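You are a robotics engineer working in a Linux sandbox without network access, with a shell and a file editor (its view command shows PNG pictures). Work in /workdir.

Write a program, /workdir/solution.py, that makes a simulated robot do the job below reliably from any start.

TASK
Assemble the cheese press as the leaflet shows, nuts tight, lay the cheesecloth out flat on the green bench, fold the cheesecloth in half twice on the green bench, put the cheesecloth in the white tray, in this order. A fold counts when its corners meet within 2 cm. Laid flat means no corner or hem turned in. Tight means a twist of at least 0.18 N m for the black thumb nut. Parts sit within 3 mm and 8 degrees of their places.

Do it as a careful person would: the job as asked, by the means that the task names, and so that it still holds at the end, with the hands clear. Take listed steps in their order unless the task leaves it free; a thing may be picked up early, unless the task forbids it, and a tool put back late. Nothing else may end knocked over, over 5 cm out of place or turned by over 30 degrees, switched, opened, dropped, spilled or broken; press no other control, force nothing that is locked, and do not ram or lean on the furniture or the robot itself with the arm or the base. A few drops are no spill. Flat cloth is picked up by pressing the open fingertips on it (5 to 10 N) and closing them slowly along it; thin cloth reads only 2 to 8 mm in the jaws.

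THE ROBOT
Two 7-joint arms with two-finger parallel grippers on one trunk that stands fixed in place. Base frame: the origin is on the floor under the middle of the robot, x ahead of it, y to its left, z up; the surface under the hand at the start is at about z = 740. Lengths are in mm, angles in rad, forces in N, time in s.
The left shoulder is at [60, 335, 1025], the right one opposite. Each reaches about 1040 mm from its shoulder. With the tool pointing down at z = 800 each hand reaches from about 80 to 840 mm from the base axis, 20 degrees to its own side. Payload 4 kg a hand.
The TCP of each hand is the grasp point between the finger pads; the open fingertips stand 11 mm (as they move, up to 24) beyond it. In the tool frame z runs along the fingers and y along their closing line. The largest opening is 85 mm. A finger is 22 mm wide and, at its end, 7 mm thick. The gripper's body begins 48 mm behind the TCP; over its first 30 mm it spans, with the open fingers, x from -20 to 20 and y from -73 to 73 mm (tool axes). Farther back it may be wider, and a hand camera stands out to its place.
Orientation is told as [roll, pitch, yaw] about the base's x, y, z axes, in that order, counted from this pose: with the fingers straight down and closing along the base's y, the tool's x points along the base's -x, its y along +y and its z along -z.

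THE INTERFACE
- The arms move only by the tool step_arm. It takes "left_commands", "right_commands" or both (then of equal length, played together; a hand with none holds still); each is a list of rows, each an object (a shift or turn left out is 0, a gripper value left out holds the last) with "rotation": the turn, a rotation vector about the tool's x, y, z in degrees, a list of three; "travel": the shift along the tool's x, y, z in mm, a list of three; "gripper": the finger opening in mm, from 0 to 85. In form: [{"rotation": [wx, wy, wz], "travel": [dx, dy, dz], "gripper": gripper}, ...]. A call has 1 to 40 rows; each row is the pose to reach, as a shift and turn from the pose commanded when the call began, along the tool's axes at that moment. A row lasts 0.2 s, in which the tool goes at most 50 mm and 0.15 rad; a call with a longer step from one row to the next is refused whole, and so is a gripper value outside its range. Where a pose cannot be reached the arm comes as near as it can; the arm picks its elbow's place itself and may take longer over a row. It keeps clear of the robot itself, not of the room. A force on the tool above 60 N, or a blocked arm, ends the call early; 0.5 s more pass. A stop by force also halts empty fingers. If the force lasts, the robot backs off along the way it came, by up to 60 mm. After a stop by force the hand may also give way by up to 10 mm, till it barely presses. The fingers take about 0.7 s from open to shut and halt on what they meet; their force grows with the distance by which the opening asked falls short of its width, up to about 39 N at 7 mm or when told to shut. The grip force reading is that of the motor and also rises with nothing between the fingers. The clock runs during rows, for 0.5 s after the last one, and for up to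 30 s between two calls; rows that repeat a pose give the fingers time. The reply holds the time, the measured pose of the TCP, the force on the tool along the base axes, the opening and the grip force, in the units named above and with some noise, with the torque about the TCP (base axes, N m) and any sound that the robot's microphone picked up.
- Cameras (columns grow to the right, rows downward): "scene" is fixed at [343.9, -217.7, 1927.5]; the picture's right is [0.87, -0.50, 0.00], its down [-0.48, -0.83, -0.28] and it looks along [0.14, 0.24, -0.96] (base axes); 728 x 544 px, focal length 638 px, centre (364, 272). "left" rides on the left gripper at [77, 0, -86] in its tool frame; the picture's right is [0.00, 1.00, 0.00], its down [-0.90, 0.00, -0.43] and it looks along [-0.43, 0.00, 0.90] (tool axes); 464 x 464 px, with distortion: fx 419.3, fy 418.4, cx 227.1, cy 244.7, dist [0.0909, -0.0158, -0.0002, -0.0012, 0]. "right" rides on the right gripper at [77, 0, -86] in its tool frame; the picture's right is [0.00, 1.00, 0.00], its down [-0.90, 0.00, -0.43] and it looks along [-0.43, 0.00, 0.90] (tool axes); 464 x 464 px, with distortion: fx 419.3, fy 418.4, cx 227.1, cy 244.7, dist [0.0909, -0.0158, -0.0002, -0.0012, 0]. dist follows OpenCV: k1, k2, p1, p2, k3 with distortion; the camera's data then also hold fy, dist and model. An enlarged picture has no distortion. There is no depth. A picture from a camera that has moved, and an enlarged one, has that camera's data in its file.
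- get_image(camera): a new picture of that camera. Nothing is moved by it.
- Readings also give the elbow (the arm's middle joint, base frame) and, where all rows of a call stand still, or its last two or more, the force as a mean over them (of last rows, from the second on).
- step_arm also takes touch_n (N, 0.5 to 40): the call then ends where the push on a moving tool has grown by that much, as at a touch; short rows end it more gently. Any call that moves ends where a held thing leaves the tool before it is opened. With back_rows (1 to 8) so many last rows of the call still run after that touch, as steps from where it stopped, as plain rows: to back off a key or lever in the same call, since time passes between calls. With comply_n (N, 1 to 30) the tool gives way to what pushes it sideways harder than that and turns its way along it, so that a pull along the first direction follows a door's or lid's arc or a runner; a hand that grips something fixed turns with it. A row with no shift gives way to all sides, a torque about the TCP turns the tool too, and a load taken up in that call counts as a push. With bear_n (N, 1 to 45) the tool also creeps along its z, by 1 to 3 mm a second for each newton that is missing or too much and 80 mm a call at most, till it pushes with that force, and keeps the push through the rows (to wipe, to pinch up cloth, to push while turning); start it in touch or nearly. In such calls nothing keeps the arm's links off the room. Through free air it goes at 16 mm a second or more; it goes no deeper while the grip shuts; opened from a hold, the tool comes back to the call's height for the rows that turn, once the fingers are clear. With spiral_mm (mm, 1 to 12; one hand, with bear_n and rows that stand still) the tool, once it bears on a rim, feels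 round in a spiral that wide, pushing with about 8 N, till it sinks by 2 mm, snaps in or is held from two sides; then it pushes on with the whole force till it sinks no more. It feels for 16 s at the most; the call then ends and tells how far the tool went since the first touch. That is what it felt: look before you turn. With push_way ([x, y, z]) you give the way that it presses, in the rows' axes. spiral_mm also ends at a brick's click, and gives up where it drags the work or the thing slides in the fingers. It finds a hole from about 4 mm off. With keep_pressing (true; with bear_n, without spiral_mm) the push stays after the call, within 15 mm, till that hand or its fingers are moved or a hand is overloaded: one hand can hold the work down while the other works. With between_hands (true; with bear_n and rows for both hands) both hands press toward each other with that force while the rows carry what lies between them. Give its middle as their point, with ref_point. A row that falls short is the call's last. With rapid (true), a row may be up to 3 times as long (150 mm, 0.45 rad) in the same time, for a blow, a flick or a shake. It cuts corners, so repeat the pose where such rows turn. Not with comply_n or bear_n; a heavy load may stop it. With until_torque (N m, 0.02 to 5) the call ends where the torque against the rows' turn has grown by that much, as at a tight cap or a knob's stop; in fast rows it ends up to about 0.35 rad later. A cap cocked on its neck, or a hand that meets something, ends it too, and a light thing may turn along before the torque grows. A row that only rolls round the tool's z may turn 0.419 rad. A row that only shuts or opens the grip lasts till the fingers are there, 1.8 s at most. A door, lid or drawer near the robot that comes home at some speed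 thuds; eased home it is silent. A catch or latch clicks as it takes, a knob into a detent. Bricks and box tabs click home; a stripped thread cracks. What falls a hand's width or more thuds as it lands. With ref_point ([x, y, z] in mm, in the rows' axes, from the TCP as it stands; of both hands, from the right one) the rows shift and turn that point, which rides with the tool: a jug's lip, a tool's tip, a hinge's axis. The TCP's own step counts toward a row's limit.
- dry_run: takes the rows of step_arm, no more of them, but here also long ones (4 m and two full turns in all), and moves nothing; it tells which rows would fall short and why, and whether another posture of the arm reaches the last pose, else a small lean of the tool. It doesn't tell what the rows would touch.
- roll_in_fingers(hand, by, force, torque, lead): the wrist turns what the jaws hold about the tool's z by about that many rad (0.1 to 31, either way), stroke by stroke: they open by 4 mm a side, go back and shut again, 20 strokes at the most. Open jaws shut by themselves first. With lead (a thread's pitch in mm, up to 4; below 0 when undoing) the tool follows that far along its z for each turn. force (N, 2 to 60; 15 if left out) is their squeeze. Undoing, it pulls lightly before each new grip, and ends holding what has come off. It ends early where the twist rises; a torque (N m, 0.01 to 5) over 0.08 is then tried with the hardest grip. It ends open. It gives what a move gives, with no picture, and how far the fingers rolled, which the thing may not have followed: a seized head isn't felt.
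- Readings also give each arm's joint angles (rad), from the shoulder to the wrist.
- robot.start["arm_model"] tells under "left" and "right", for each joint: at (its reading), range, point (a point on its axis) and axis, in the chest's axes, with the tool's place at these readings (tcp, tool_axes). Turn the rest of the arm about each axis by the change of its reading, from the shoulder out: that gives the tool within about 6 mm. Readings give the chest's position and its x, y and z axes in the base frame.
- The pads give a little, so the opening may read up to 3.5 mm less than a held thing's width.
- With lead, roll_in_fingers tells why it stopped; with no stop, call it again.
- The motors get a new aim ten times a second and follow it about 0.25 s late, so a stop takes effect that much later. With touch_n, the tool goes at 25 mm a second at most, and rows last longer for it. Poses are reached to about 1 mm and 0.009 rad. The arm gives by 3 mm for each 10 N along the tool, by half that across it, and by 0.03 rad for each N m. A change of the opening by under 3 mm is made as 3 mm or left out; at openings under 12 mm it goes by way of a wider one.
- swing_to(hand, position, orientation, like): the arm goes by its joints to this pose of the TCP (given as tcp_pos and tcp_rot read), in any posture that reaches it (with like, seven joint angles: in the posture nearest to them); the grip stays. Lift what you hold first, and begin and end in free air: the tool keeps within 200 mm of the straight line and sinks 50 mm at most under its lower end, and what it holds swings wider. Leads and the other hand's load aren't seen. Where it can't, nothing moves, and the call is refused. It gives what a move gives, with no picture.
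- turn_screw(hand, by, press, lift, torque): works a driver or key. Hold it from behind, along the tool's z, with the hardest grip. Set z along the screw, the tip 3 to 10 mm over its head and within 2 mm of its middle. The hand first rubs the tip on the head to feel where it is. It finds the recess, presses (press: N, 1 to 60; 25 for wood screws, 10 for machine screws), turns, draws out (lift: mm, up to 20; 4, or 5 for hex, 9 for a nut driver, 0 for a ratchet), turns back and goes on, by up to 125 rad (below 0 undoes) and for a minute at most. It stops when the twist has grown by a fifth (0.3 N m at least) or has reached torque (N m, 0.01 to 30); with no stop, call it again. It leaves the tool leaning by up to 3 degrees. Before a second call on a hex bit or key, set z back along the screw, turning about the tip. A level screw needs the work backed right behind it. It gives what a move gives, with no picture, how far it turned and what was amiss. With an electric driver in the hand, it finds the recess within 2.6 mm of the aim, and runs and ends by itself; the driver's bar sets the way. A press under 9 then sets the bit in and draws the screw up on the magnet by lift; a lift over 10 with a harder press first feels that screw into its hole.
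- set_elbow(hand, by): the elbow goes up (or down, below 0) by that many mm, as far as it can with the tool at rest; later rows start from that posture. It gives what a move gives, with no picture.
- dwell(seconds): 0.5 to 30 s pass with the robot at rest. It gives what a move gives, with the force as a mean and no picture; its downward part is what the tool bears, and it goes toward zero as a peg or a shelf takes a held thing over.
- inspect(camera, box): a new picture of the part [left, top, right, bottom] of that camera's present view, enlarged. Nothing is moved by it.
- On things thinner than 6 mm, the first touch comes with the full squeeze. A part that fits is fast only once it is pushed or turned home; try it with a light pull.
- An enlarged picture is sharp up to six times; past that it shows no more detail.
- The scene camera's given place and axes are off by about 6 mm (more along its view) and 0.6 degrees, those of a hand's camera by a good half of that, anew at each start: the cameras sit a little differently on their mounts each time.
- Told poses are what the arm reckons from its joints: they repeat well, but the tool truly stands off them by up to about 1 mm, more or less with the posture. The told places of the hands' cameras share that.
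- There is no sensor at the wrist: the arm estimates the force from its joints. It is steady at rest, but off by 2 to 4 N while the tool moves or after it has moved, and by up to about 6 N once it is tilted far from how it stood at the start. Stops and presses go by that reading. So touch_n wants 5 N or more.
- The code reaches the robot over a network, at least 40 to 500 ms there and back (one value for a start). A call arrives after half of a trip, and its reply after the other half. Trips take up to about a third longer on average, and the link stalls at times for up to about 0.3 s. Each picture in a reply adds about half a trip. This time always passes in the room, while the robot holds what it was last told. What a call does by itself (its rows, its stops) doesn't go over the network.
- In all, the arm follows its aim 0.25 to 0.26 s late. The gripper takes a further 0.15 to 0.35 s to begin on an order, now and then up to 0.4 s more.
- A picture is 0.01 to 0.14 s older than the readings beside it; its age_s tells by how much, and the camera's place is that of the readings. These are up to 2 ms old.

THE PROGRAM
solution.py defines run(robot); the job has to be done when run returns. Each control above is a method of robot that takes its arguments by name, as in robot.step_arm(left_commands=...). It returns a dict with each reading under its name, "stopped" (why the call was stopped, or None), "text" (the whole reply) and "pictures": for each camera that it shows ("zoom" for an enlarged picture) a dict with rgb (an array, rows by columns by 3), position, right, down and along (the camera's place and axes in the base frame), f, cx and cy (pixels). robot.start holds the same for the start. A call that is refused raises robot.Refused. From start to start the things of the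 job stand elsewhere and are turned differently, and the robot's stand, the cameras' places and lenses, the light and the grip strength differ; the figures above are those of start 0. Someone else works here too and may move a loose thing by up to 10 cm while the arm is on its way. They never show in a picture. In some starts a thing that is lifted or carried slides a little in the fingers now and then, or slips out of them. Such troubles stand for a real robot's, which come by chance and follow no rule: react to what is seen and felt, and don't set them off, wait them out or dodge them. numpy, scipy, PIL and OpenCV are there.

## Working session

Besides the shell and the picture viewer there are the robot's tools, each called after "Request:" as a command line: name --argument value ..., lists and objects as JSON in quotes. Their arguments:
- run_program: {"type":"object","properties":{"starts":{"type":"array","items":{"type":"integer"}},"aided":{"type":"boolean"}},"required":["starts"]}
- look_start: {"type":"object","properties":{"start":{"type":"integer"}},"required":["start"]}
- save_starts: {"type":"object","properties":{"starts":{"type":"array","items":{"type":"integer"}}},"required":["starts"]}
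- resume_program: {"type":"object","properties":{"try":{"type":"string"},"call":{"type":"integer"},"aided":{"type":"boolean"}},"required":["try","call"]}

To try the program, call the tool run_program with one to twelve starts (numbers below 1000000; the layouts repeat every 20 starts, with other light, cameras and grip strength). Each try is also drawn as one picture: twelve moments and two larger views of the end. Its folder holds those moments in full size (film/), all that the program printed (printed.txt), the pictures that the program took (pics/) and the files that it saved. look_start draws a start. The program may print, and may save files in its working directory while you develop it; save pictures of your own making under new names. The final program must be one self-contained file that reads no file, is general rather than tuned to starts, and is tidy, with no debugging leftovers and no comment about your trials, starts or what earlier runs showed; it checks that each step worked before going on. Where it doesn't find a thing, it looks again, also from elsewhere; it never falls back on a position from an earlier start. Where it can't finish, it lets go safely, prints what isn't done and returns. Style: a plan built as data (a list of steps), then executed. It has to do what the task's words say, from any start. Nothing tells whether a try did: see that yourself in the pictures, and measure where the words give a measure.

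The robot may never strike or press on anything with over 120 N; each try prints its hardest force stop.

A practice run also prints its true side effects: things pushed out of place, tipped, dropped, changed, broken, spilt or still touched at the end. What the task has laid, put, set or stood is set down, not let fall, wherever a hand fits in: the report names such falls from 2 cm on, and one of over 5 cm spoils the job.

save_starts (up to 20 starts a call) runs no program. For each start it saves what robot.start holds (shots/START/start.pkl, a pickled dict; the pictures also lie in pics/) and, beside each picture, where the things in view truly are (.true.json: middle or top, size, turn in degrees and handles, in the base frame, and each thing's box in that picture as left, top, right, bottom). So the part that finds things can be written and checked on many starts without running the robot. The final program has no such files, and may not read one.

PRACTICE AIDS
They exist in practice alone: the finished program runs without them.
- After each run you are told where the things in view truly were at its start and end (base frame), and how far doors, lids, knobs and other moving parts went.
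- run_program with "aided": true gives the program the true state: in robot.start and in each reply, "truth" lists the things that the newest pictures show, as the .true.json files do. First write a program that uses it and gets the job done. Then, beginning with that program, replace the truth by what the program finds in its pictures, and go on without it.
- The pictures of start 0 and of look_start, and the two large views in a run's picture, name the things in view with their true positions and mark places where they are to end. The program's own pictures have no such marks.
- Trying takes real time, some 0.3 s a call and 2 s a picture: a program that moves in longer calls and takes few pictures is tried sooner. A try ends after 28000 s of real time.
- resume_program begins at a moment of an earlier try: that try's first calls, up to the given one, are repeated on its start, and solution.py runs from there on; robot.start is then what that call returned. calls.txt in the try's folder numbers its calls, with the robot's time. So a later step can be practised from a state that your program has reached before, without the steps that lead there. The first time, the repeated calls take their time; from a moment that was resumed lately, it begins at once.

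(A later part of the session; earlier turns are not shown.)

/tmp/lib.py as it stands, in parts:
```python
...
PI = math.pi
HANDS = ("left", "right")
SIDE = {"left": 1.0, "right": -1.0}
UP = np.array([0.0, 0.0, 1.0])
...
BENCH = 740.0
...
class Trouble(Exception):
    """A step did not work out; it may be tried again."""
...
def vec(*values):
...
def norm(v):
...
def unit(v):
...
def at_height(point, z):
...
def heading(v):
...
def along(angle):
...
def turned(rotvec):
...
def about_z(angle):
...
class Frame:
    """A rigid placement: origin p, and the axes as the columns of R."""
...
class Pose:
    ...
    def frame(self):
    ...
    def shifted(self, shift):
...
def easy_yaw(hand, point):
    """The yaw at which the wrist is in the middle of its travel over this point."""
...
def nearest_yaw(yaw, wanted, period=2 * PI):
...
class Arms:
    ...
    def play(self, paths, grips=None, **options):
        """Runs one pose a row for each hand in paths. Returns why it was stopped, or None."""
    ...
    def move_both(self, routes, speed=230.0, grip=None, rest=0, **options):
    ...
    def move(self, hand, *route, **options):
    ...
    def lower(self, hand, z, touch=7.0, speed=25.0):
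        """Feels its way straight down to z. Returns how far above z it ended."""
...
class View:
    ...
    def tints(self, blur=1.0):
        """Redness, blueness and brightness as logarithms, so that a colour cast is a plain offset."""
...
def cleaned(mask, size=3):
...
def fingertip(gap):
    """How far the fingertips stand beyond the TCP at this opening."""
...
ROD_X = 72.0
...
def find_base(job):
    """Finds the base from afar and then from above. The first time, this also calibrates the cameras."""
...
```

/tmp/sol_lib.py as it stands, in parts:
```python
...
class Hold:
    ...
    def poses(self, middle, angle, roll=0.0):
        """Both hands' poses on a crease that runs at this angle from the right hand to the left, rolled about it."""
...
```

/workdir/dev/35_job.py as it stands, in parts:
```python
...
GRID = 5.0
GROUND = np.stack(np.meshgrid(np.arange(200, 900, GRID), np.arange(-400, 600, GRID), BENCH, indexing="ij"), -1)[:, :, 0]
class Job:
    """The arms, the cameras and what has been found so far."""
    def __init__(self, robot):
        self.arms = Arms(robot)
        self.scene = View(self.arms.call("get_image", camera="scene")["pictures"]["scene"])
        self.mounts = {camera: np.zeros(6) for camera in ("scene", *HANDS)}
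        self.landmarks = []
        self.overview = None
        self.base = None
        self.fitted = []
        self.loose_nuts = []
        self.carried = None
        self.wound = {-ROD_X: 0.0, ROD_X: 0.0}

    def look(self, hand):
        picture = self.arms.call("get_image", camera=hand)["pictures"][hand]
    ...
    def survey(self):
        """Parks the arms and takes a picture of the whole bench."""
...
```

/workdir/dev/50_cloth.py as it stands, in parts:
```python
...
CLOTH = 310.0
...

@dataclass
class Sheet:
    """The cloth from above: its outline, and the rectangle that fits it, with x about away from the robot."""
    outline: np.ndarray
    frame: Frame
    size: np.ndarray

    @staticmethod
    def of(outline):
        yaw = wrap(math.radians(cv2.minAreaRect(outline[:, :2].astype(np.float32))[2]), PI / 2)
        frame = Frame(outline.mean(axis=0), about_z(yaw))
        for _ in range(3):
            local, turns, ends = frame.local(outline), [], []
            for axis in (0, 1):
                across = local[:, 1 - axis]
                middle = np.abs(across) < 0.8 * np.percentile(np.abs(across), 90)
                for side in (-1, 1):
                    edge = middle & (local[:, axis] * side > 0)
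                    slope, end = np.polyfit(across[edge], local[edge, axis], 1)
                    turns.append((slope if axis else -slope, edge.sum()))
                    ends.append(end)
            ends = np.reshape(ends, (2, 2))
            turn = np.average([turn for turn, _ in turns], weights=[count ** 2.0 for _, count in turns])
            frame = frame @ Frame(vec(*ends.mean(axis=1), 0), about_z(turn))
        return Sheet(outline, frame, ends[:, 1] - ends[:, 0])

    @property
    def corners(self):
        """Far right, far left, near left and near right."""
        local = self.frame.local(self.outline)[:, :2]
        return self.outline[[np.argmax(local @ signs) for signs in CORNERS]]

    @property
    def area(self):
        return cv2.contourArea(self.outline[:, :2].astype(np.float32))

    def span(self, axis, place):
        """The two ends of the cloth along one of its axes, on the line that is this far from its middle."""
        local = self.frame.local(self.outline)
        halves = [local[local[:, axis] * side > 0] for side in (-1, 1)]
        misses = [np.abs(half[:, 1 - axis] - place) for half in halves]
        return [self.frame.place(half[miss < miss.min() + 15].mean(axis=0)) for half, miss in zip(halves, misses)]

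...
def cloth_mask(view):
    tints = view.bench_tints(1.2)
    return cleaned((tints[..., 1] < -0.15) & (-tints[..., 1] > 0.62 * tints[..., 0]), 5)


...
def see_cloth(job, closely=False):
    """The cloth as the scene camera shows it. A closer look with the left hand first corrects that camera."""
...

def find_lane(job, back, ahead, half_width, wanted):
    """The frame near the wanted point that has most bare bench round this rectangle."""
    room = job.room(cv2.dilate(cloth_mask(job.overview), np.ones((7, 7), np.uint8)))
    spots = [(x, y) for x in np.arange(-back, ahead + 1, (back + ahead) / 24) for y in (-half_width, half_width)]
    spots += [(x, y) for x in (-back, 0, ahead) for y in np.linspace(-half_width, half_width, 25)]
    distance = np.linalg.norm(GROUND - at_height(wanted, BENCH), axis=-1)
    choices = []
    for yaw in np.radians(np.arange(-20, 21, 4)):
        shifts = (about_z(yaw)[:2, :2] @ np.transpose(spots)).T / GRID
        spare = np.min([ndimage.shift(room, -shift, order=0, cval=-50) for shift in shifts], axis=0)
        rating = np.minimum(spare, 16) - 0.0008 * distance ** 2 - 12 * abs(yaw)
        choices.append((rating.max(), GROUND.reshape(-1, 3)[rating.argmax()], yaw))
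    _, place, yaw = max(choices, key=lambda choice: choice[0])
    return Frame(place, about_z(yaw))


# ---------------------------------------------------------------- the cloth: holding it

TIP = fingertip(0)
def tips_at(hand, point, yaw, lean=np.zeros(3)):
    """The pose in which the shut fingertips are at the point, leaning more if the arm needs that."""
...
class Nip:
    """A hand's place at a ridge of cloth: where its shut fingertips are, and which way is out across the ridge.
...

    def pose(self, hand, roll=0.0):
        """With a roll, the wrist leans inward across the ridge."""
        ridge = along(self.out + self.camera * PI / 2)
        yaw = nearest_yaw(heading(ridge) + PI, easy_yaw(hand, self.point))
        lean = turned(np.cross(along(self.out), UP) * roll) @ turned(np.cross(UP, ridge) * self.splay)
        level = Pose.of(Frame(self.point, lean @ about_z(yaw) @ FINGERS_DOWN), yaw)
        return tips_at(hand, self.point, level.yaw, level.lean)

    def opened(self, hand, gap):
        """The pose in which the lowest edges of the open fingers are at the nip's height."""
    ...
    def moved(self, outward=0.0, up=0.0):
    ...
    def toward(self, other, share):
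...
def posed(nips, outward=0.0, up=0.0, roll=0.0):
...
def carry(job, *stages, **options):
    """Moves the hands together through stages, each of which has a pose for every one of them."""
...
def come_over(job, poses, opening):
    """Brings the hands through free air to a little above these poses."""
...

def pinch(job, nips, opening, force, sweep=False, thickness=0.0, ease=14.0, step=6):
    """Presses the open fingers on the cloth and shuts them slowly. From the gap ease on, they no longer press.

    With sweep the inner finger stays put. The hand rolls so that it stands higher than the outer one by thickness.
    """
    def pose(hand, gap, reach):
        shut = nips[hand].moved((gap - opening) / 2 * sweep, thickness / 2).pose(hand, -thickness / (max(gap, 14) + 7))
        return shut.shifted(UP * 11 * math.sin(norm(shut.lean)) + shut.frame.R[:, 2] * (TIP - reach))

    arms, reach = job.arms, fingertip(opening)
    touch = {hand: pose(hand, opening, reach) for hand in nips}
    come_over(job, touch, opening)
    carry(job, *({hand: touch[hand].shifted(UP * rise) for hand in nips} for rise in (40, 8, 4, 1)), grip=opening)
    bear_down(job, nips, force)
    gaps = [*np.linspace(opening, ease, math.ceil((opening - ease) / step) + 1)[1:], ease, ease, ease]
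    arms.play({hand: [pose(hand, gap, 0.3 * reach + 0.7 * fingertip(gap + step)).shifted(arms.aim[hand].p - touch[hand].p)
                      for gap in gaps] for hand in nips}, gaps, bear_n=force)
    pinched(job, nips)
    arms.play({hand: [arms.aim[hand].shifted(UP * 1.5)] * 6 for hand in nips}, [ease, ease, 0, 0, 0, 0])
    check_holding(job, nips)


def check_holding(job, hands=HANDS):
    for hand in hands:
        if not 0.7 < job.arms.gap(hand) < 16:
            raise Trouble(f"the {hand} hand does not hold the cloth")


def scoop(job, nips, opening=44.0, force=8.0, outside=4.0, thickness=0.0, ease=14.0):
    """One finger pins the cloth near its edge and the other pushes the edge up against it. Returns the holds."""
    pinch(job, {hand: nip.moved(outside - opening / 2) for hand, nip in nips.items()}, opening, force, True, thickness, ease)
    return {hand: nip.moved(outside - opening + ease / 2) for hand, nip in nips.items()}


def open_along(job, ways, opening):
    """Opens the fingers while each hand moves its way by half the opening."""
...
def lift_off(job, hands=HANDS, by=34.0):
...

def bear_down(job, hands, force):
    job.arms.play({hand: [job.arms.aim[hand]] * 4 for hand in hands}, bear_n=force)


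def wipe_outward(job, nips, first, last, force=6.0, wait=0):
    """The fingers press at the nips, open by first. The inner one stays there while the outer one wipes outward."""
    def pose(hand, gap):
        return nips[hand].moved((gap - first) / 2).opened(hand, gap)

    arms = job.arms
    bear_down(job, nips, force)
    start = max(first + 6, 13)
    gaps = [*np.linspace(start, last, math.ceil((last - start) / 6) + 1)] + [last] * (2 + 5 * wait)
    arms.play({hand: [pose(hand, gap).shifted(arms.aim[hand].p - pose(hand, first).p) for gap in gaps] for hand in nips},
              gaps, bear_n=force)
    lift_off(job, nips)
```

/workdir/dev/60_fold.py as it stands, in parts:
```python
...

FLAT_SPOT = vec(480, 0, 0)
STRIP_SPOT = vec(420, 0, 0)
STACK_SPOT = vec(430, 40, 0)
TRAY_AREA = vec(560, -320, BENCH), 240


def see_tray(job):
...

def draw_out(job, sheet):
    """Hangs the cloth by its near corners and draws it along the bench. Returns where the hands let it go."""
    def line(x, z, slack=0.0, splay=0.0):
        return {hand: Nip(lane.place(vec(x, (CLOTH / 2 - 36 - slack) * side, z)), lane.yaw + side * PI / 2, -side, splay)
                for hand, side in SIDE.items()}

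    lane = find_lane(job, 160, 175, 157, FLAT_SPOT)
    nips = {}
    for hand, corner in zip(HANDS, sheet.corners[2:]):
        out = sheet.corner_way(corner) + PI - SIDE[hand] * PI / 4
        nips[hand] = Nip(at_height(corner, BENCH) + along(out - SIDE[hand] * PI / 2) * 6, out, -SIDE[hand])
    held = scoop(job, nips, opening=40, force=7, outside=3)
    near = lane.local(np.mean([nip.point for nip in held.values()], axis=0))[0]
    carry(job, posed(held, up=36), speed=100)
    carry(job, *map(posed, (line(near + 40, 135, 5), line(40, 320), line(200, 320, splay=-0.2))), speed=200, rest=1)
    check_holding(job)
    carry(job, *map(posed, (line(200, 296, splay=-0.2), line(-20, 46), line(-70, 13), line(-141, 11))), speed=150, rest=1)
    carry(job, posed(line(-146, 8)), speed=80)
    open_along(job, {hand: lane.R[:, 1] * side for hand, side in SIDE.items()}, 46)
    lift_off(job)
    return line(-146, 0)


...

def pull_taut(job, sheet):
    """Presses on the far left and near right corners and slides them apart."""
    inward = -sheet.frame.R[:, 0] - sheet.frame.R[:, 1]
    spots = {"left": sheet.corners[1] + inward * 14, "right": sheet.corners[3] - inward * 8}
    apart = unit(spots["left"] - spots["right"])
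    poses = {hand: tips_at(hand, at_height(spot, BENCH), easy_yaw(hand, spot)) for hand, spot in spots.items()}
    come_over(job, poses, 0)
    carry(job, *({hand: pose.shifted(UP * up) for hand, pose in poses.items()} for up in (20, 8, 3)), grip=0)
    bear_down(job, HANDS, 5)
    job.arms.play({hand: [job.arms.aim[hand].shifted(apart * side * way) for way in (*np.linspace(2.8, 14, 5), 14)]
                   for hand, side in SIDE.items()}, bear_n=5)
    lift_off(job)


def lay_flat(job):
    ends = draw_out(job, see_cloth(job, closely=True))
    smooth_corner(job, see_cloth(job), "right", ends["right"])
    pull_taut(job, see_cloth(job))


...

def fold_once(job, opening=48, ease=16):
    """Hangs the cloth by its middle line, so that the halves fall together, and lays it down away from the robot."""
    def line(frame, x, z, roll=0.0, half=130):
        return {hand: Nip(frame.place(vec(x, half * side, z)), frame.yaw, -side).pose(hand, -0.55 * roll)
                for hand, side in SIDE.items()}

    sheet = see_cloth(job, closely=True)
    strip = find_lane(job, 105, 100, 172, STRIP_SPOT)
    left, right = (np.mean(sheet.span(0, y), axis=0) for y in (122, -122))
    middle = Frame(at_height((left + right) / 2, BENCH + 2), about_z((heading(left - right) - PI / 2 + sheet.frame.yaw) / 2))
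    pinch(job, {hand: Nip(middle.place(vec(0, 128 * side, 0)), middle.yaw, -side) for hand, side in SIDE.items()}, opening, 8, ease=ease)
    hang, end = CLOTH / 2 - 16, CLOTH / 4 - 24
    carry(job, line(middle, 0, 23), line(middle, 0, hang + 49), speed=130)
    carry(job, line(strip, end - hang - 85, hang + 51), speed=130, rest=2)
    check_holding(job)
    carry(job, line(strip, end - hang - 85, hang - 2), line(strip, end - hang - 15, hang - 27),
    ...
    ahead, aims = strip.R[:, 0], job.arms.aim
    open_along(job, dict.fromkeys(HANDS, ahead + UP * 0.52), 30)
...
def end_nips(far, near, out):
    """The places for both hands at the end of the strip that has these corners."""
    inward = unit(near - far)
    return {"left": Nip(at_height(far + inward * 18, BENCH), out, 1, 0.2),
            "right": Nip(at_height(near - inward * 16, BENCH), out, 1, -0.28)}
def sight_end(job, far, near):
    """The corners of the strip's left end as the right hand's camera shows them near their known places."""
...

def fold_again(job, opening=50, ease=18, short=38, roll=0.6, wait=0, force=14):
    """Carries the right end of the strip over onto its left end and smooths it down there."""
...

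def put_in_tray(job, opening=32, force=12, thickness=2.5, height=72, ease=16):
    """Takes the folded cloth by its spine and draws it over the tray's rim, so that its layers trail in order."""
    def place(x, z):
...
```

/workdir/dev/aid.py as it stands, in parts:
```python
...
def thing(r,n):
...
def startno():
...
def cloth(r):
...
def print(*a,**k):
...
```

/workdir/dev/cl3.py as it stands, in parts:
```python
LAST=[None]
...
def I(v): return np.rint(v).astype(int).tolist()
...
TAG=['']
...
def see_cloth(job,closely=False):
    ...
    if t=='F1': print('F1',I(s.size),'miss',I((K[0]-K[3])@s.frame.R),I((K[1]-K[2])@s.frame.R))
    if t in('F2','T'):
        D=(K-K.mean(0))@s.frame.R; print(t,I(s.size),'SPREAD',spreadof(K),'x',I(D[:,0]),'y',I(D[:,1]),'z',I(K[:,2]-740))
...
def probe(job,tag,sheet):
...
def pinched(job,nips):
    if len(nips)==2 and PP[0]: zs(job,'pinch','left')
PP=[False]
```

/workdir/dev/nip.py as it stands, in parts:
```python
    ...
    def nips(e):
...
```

View /workdir/v/a.png

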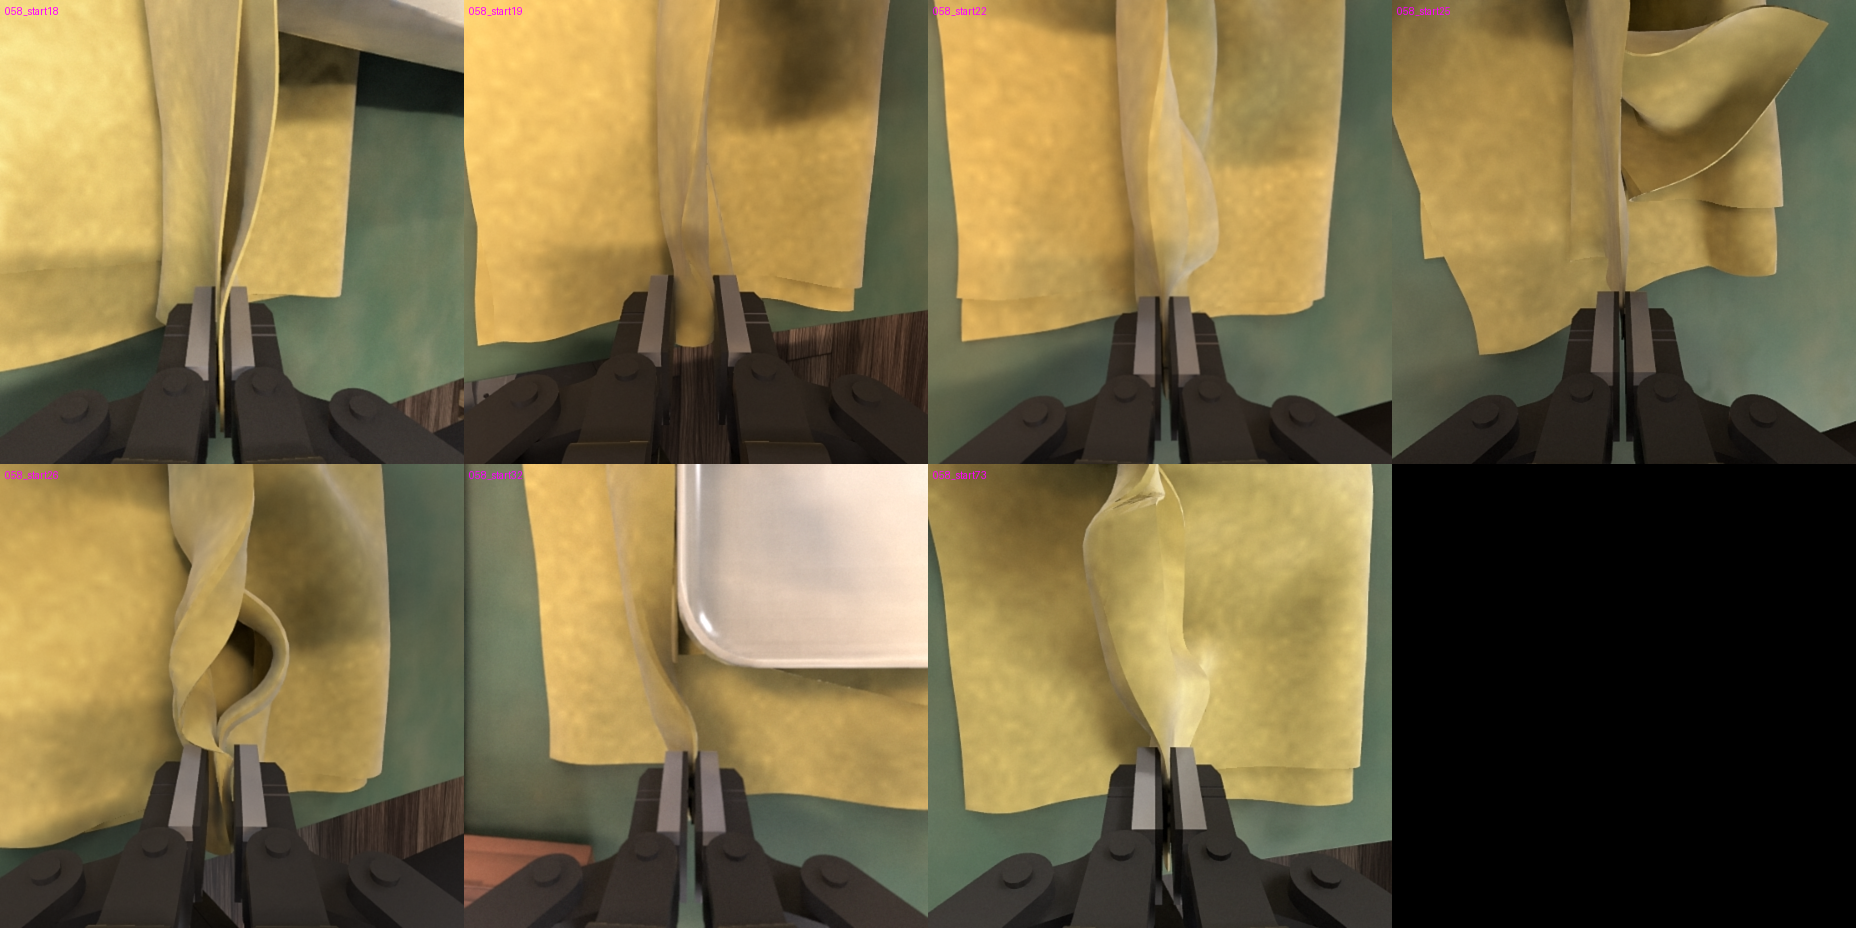

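```bash
cd /workdir; cp dev/60_fold.py dev/old058_60_fold.txt; cp dev/50_cloth.py dev/old058_50_cloth.txt; python3 - <<'E'
import re
p='dev/50_cloth.py'; s=open(p).read()
s=s.replace('''    return cleaned((tints[..., 1] < -0.15) & (-tints[..., 1] > 0.62 * tints[..., 0]), 5)
''','''    return cleaned((tints[..., 1] < -0.15) & (-tints[..., 1] > 0.62 * tints[..., 0]) & (tints[..., 2] > -0.6), 5)
''')
old=s[s.index('def find_lane'):s.index('# ---------------------------------------------------------------- the cloth: holding it')]
new='''@dataclass
class Lane:
    """The bench that a move needs: how far it goes each way from the cloth's middle, and where that is best.

    hands are (x, y, radius) discs in which a hand comes down lower than the press stands.
    """
    back: float
    ahead: float
    left: float
    right: float
    wanted: np.ndarray
    hands: tuple

    def find(self, job):
        """The frame near the wanted place that has most bare bench round the lane, and how much that is."""
        room = job.room(cv2.dilate(cloth_mask(job.overview), np.ones((7, 7), np.uint8)))
        press = np.min([np.linalg.norm(GROUND - job.base.place(vec(x, 0, 0)), axis=-1) for x in range(-80, 81, 20)], axis=0) - 18
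        spots = [(room, x, y, 0) for x in np.linspace(-self.back, self.ahead, 25) for y in (-self.right, self.left)]
        spots += [(room, x, y, 0) for x in (-self.back, 0, self.ahead) for y in np.linspace(-self.right, self.left, 25)]
        spots += [(press, *disc) for disc in self.hands]
        distance = np.linalg.norm(GROUND - at_height(self.wanted, BENCH), axis=-1)
        choices = []
        for yaw in np.radians(np.arange(-20, 21, 4)):
            spare = np.min([ndimage.shift(free, -(about_z(yaw) @ vec(x, y, 0))[:2] / GRID, order=0, cval=-50) - radius
                            for free, x, y, radius in spots], axis=0)
            rating = np.minimum(spare, 16) - 0.0008 * distance ** 2 - 12 * abs(yaw)
            best = np.unravel_index(rating.argmax(), rating.shape)
            choices.append((rating[best], Frame(GROUND[best], about_z(yaw)), spare[best]))
        return max(choices, key=lambda choice: choice[0])[1:]


'''
s=s.replace(old,new)
old=s[s.index('def pinch('):s.index('def check_holding')]
new='''def pinch(job, nips, opening, force, ease, sweep=False, thickness=0.0, taut=0.0):
    """Presses the open fingers on the cloth and shuts them slowly. From the gap ease on, they no longer press.

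    With sweep the inner finger stays put. The hand rolls so that it stands higher than the outer one by thickness.
    Each hand draws away from its camera's side by taut, so that the ridge between two hands comes out straight.
    """
    def pose(hand, gap, reach):
        shut = nips[hand].moved((gap - opening) / 2 * sweep, thickness / 2).pose(hand, -thickness / (max(gap, 14) + 7))
        return shut.shifted(UP * 11 * math.sin(norm(shut.lean)) + shut.frame.R[:, 2] * (TIP - reach))

    def drawn(hand, share):
        return arms.aim[hand].p - nips[hand].ridge * taut * share

    arms, reach = job.arms, fingertip(opening)
    touch = {hand: pose(hand, opening, reach) for hand in nips}
    come_over(job, touch, opening)
    carry(job, *({hand: touch[hand].shifted(UP * rise) for hand in nips} for rise in (40, 8, 4, 1)), grip=opening)
    bear_down(job, nips, force)
    if taut:
        arms.play({hand: [touch[hand].shifted(drawn(hand, share) - touch[hand].p) for share in (0.25, 0.5, 0.7, 0.7)]
                   for hand in nips}, bear_n=force)
    gaps = [*np.linspace(opening, ease, math.ceil((opening - ease) / 6) + 1)[1:], ease, ease, ease]
    arms.play({hand: [pose(hand, gap, 0.3 * reach + 0.7 * fingertip(gap + 6))
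                      .shifted(drawn(hand, 0.3 * (opening - gap) / (opening - ease)) - touch[hand].p) for gap in gaps]
               for hand in nips}, gaps, bear_n=force)
    pinched(job, nips)
    arms.play({hand: [arms.aim[hand].shifted(UP * 1.5)] * 6 for hand in nips}, [ease, ease, 0, 0, 0, 0])
    check_holding(job, nips)


'''
s=s.replace(old,new)
s=s.replace('''for hand, nip in nips.items()}, opening, force, True, thickness, ease)''','''for hand, nip in nips.items()}, opening, force, ease, True, thickness)''')
s=s.replace('''    def pose(self, hand, roll=0.0):
        """With a roll, the wrist leans inward across the ridge."""
        ridge = along(self.out + self.camera * PI / 2)
        yaw = nearest_yaw(heading(ridge) + PI, easy_yaw(hand, self.point))
        lean = turned(np.cross(along(self.out), UP) * roll) @ turned(np.cross(UP, ridge) * self.splay)
''','''    @property
    def ridge(self):
        return along(self.out + self.camera * PI / 2)

    def pose(self, hand, roll=0.0):
        """With a roll, the wrist leans inward across the ridge."""
        yaw = nearest_yaw(heading(self.ridge) + PI, easy_yaw(hand, self.point))
        lean = turned(np.cross(along(self.out), UP) * roll) @ turned(np.cross(UP, self.ridge) * self.splay)
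''')
s=s.replace("def wipe_outward(job, nips, first, last, force=6.0, wait=0):","def wipe_outward(job, nips, first, last, force=6.0):").replace("[last] * (2 + 5 * wait)","[last] * 2")
s=s.replace('''def bear_down(job, hands, force):
    job.arms.play({hand: [job.arms.aim[hand]] * 4 for hand in hands}, bear_n=force)
''','''def bear_down(job, hands, force):
    job.arms.play({hand: [job.arms.aim[hand]] * 4 for hand in hands}, bear_n=force)


def press_at(job, poses, opening, force):
    """Brings the fingertips down on the cloth in these poses."""
    come_over(job, poses, opening)
    carry(job, *({hand: pose.shifted(UP * up) for hand, pose in poses.items()} for up in (30, 16, 8, 3)), grip=opening)
    bear_down(job, poses, force)
''')
open(p,'w').write(s)

p='dev/60_fold.py'; s=open(p).read()
s=s.replace('''FLAT_SPOT = vec(480, 0, 0)
STRIP_SPOT = vec(420, 0, 0)
STACK_SPOT = vec(430, 40, 0)
''','''FLAT_LANE = Lane(160, 175, 160, 160, vec(480, 0, 0), hands=((0, 145, 70), (115, 115, 60)))
STRIP_LANE = Lane(105, 100, 180, 185, vec(420, 0, 0), hands=((157, 135, 49), (85, 185, 30)))
''')
s=s.replace('''def draw_out(job, sheet):''','''def slide_tray(job, shift):
    """Draws the tray along the bench, with the right hand's open fingers inside its leading wall."""
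    job.survey()
    tray = see_tray(job)
    way = along(nearest_yaw(tray.yaw, heading(shift), PI / 2))
    inside = Nip(tray.p + way * 85 + UP * 10, heading(way) + PI / 2, -1 if way[1] > 0 else 1).opened("right", 85)
    come_over(job, {"right": inside}, 85)
    job.arms.lower("right", inside.p[2], speed=60)
    job.arms.move("right", job.arms.aim["right"].shifted(way * (TRAY_PLAY + norm(shift))), speed=40)
    job.arms.move("right", job.arms.aim["right"].shifted(-way * 10), speed=60)
    lift_off(job, ["right"], 70)
    job.survey()
    job.tray_aside += at_height(see_tray(job).p - tray.p, 0)


def make_room(job):
    """Slides the tray aside if the bench is too narrow for the cloth."""
    job.survey()
    if not norm(job.tray_aside) and min(lane.find(job)[1] for lane in (FLAT_LANE, STRIP_LANE)) < 14:
        slide_tray(job, vec(0, -55, 0))


def return_tray(job):
    if norm(job.tray_aside) > 20:
        slide_tray(job, -job.tray_aside)
    if norm(job.tray_aside) > 30:
        raise Trouble("the tray is not back in its place")


def draw_out(job, sheet):''')
s=s.replace("TRAY_AREA = vec(560, -320, BENCH), 240\n","TRAY_AREA = vec(560, -340, BENCH), 240\nTRAY_PLAY = 17.0\n")
s=s.replace("lane = find_lane(job, 160, 175, 157, FLAT_SPOT)","lane, _ = FLAT_LANE.find(job)")
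old=s[s.index('def pull_taut'):s.index('def lay_flat')]
new='''def pull_taut(job, sheet):
    """Presses near the far left and near right corners and slides them apart."""
    inward = -sheet.frame.R[:, 0] - sheet.frame.R[:, 1]
    spots = {"left": sheet.corners[1] + inward * 40, "right": sheet.corners[3] - inward * 8}
    yaws = {"left": sheet.frame.yaw + PI / 2, "right": easy_yaw("right", spots["right"])}
    apart = unit(spots["left"] - spots["right"])
    press_at(job, {hand: tips_at(hand, at_height(spots[hand], BENCH), yaws[hand]) for hand in HANDS}, 0, 5)
    job.arms.play({hand: [job.arms.aim[hand].shifted(apart * side * way) for way in (*np.linspace(2.8, 14, 5), 14)]
                   for hand, side in SIDE.items()}, bear_n=5)
    lift_off(job)


'''
s=s.replace(old,new)
old=s[s.index('def fold_once'):s.index('    hang, end = CLOTH')]
new='''def fold_once(job, opening=56, ease=24, inset=15, taut=8):
    """Hangs the cloth by its middle line, so that the halves fall together, and lays it down away from the robot."""
    def line(frame, x, z, roll=0.0):
        return {hand: Nip(frame.place(vec(x, half * side, z)), frame.yaw, -side).pose(hand, -0.55 * roll)
                for hand, side in SIDE.items()}

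    sheet = see_cloth(job, closely=True)
    strip, _ = STRIP_LANE.find(job)
    left, right = (np.mean(sheet.span(0, y), axis=0) for y in (130, -130))
    across = np.mean(sheet.span(1, 0), axis=0) - sheet.frame.p
    middle = Frame(at_height((left + right) / 2 + across, BENCH + 2), about_z((heading(left - right) - PI / 2 + sheet.frame.yaw) / 2))
    half = CLOTH / 2 - inset
    pinch(job, {hand: Nip(middle.place(vec(2, half * side, 0)), middle.yaw, -side) for hand, side in SIDE.items()}, opening, 8, ease, taut=taut)
    half += 1 + taut * 0.7
'''
s=s.replace(old,new)
s=s.replace("Nip(at_height(far + inward * 18, BENCH), out, 1, 0.2)","Nip(at_height(near - inward * 137, BENCH), out, 1, 0.2)")
old=s[s.index('def fold_again'):s.index('def put_in_tray')]
new='''def fold_again(job, opening=50, ease=18, short=36, force=14):
    """Carries the right end of the strip over onto its left end and smooths it down there."""
    def stage(share, up):
        return posed({hand: held[hand].toward(goals[hand].moved(short), share) for hand in HANDS}, up=up)

    sheet = see_cloth(job)
    far_right, far_left, near_left, near_right = sheet.corners
    out = sheet.frame.yaw - PI / 2
    goals = end_nips(far_left, near_left, out)
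    probe(job, "start", sheet)
    held = scoop(job, end_nips(far_right, near_right, out), opening, force, outside=4, thickness=1.0, ease=ease)
    way = norm(goals["left"].point - held["left"].point) - short
    carry(job, stage(0.04, 18), stage(0.42, 0.42 * way), stage(0.58, 0.42 * way), stage(0.88, 12 + 0.12 * way), speed=110, rest=1)
    check_holding(job)
    goals = end_nips(*sight_end(job, far_left, near_left), out)
    carry(job, stage(0.94, 26), stage(1, 12), speed=60, rest=1)
    probe(job, "down", sheet)
    open_along(job, dict.fromkeys(HANDS, sheet.frame.R[:, 1]), 40)
    lift_off(job)
    probe(job, "off", sheet)
    behind = {hand: Nip(goal.point, goal.out + PI, -goal.camera, goal.splay).moved(-52) for hand, goal in goals.items()}
    carry(job, {hand: nip.moved(up=40).opened(hand, 0) for hand, nip in behind.items()}, grip=0, rest=3)
    carry(job, *({hand: nip.moved(up=up).opened(hand, 0) for hand, nip in behind.items()} for up in (13, 7, 4)), speed=100)
    wipe_outward(job, behind, 0, 44)


def crease(job, inside=8, force=14):
    """Presses the spine of the folded cloth flat, which draws the two halves into line."""
    sheet = see_cloth(job)
    spine = sheet.span(1, 0)[0] + sheet.frame.R[:, 1] * inside
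    press_at(job, {"right": Nip(at_height(spine, BENCH + 4), sheet.frame.yaw, 1).opened("right", 85)}, 85, force)
    probe(job, "pressed", sheet)
    lift_off(job, ["right"])


'''
s=s.replace(old,new)
s=s.replace("def put_in_tray(job, opening=32, force=12, thickness=2.5, height=72, ease=16):","def put_in_tray(job, opening=26, force=12, thickness=2.5, height=72, ease=14):")
open(p,'w').write(s)
p='dev/35_job.py'; s=open(p).read()
s=s.replace("        self.wound = {-ROD_X: 0.0, ROD_X: 0.0}\n","        self.wound = {-ROD_X: 0.0, ROD_X: 0.0}\n        self.tray_aside = np.zeros(3)\n")
open(p,'w').write(s)
E
cat > dev/main_d3.py <<'E'
_st=slide_tray
def slide_tray(job,shift):
    _st(job,shift); t=thing(LAST[0],'white tray') if LAST[0] else None; print(' tray',I(job.tray_aside[:2]),t and (t[0]['centre'][:2],t[0]['yaw']))
_lf=Lane.find
def _find(self,job):
    r=_lf(self,job); print(' L',I(r[0].p[:2]),round(math.degrees(r[0].yaw)),round(r[1])); return r
Lane.find=_find
def run(robot):
    job=Job(robot); g=job.arms; n=startno(); v=VAR.get(n,({},{},{},{}))
    print('V',v)
    try:
        if 'mock' not in os.getcwd(): find_base(job)
        else: job.base=Frame(vec(600,280,740))
        make_room(job)
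        lay_flat(job)
        TAG[0]='F0'; PP[0]=True; fold_once(job,**v[0]); PP[0]=False
        TAG[0]='F1'; fold_again(job,**v[1])
        TAG[0]='F2'; crease(job,**v[2])
        if 'mock' not in os.getcwd(): return_tray(job)
        TAG[0]='F3'; put_in_tray(job,**v[3])
        TAG[0]='T'; see_cloth(job)
    except Trouble as t:
        print('TROUBLE',t); g.move_both({h:[g.aim[h]]*3 for h in HANDS},grip=40); job.survey()
D=dict
VAR={22:({},D(),D(),D()),25:({},D(),D(),D()),26:({},D(),D(),D()),32:({},D(),D(),D(opening=32)),18:({},D(),D(inside=14),D()),19:(D(inset=27),D(),D(inside=14),D(opening=32)),73:(D(inset=27),D(),D(),D())}
E
sed -i "s/if t in('F2','T'):/if t in('F2','F3','T'):/; s/if len(nips)==2 and PP\[0\]: zs(job,'pinch','left')/if len(nips)==2 and PP[0]: zs(job,'pinchL','left'); zs(job,'pinchR','right')/" dev/cl3.py
dev/build.sh dev/aid.py dev/cl3.py dev/main_d3.py && python3 dev/mock.py 22; cat /tmp/mock_start22/log.txt | cut -c1-150
```

```text
22 calls 127 T [245, 206] SPREAD 342/342 x [129, 140, -153, -116] y [-89, 96, 105, -112] z [1, 1, 1, 1]
  #1 get_image: 
V ({}, {}, {}, {})
  #2 swing_to: 
  #3 swing_to: 
  #4 get_image: 
 L [480, 20] 0 -10
 L [370, -25] -4 16
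  #5 get_image: 
  #6 swing_to: 
  #7 step_arm: 
  #8 step_arm: 
  #9 step_arm: 
  #10 step_arm: 
  #11 step_arm: 
  #12 step_arm: 
  #13 swing_to: 
  #14 get_image: 
 tray [0, 0] ([566.0, -282.0], -106.0)
  #15 get_image: 
  #16 inspect: 
  #17 swing_to: 
  #18 step_arm: 
  #19 get_image: 
  #20 swing_to: 
 cal [11, 16] [6, 7] [18, 9] [8, 17]
  #21 get_image: 
 L [480, 20] 0 -10
 b [[-11, 25]] [[13, -15]]
  #22 swing_to: 
  #23 swing_to: 
  #24 step_arm: 
  #25 step_arm: 
  #26 step_arm: 
  #27 step_arm: 
  #28 step_arm: 
 g 3.0 3.0
  #29 step_arm: 
  #30 step_arm: 
 g 3.0 3.0
  #31 step_arm: 
  #32 step_arm: 
  #33 step_arm: 
  #34 step_arm: 
  #35 step_arm: 
  #36 swing_to: 
  #37 swing_to: 
  #38 get_image: 
  #39 inspect: 
 e -9 0
  #40 get_image: 
  #41 inspect: 
  #42 swing_to: 
  #43 swing_to: 
  #44 step_arm: 
  #45 step_arm: 
  #46 step_arm: 
  #47 step_arm: 
  #48 step_arm: 
  #49 step_arm: 
  #50 swing_to: 
  #51 swing_to: 
  #52 get_image: 
  #53 inspect: 
  #54 swing_to: 
  #55 step_arm: 
  #56 get_image: 
  #57 swing_to: 
 cal [11, 16] [6, 7] [18, 9] [8, 17]
  #58 get_image: 
F0 [245, 206] K [132, -115, -2] [143, 71, -2] [-149, 79, -2] [-113, -138, -2] open 0.57
 L [370, -25] -4 16
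 b -3 9
  #59 swing_to: 
  #60 swing_to: 
  #61 step_arm: 
  #62 step_arm: 
  #63 step_arm: 
  #64 step_arm: 
  #65 step_arm: 
  #66 get_image: 
  #67 get_image: 
  #68 step_arm: 
 g 3.0 3.0
  #69 step_arm: 
  #70 step_arm: 
 g 3.0 3.0
  #71 step_arm: 
  #72 step_arm: 
  #73 step_arm: 
  #74 step_arm: 
  #75 swing_to: 
  #76 swing_to: 
  #77 get_image: 
  #78 inspect: 
F1 [245, 206] miss [245, 23, 0] [292, -8, 0]
  start x [132, 143, -149, -113] y [-115, 71, 79, -138] c [-132, 89]
 b 39 [[15, -23]]
  #79 swing_to: 
  #80 swing_to: 
  #81 step_arm: 
  #82 step_arm: 
  #83 step_arm: 
  #84 step_arm: 
  #85 step_arm: 
 g 3.0 3.0
  #86 step_arm: 
 g 3.0 3.0
  #87 get_image: 
  #88 get_image: 
 se [-89, 98] K1 [143, 71] K2 [-149, 79]
  #89 step_arm: 
  #90 get_image: 
  down x [132, 143, -149, -113] y [-115, 71, 79, -138] z [1, 1, 1, 1]
  #91 step_arm: 
  #92 step_arm: 
  #93 get_image: 
  off x [132, 143, -149, -113] y [-115, 71, 79, -138] z [1, 1, 1, 1]
  #94 step_arm: 
  #95 step_arm: 
  #96 step_arm: 
  #97 step_arm: 
  #98 step_arm: 
  #99 step_arm: 
  #100 swing_to: 
  #101 swing_to: 
  #102 get_image: 
  #103 inspect: 
F2 [245, 206] SPREAD 342/342 x [129, 140, -153, -116] y [-89, 96, 105, -112] z [1, 1, 1, 1]
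  #104 swing_to: 
  #105 step_arm: 
  #106 step_arm: 
  #107 step_arm: 
  #108 get_image: 
  pressed x [132, 143, -149, -113] y [-115, 71, 79, -138] z [1, 1, 1, 1]
  #109 step_arm: 
  #110 step_arm: 
  #111 swing_to: 
  #112 get_image: 
  #113 inspect: 
F3 [245, 206] SPREAD 342/342 x [129, 140, -153, -116] y [-89, 96, 105, -112] z [1, 1, 1, 1]
 b 43
  #114 swing_to: 
  #115 step_arm: 
  #116 step_arm: 
  #117 step_arm: 
  #118 step_arm: 
  #119 step_arm: 
 g 3.0
  #120 step_arm: 
 g 3.0
  #121 step_arm: 
 g 3.0
  #122 step_arm: 
  #123 step_arm: 
  #124 step_arm: 
  #125 swing_to: 
  #126 get_image: 
  #127 inspect: 
T [245, 206] SPREAD 342/342 x [129, 140, -153, -116] y [-89, 96, 105, -112] z [1, 1, 1, 1]
```

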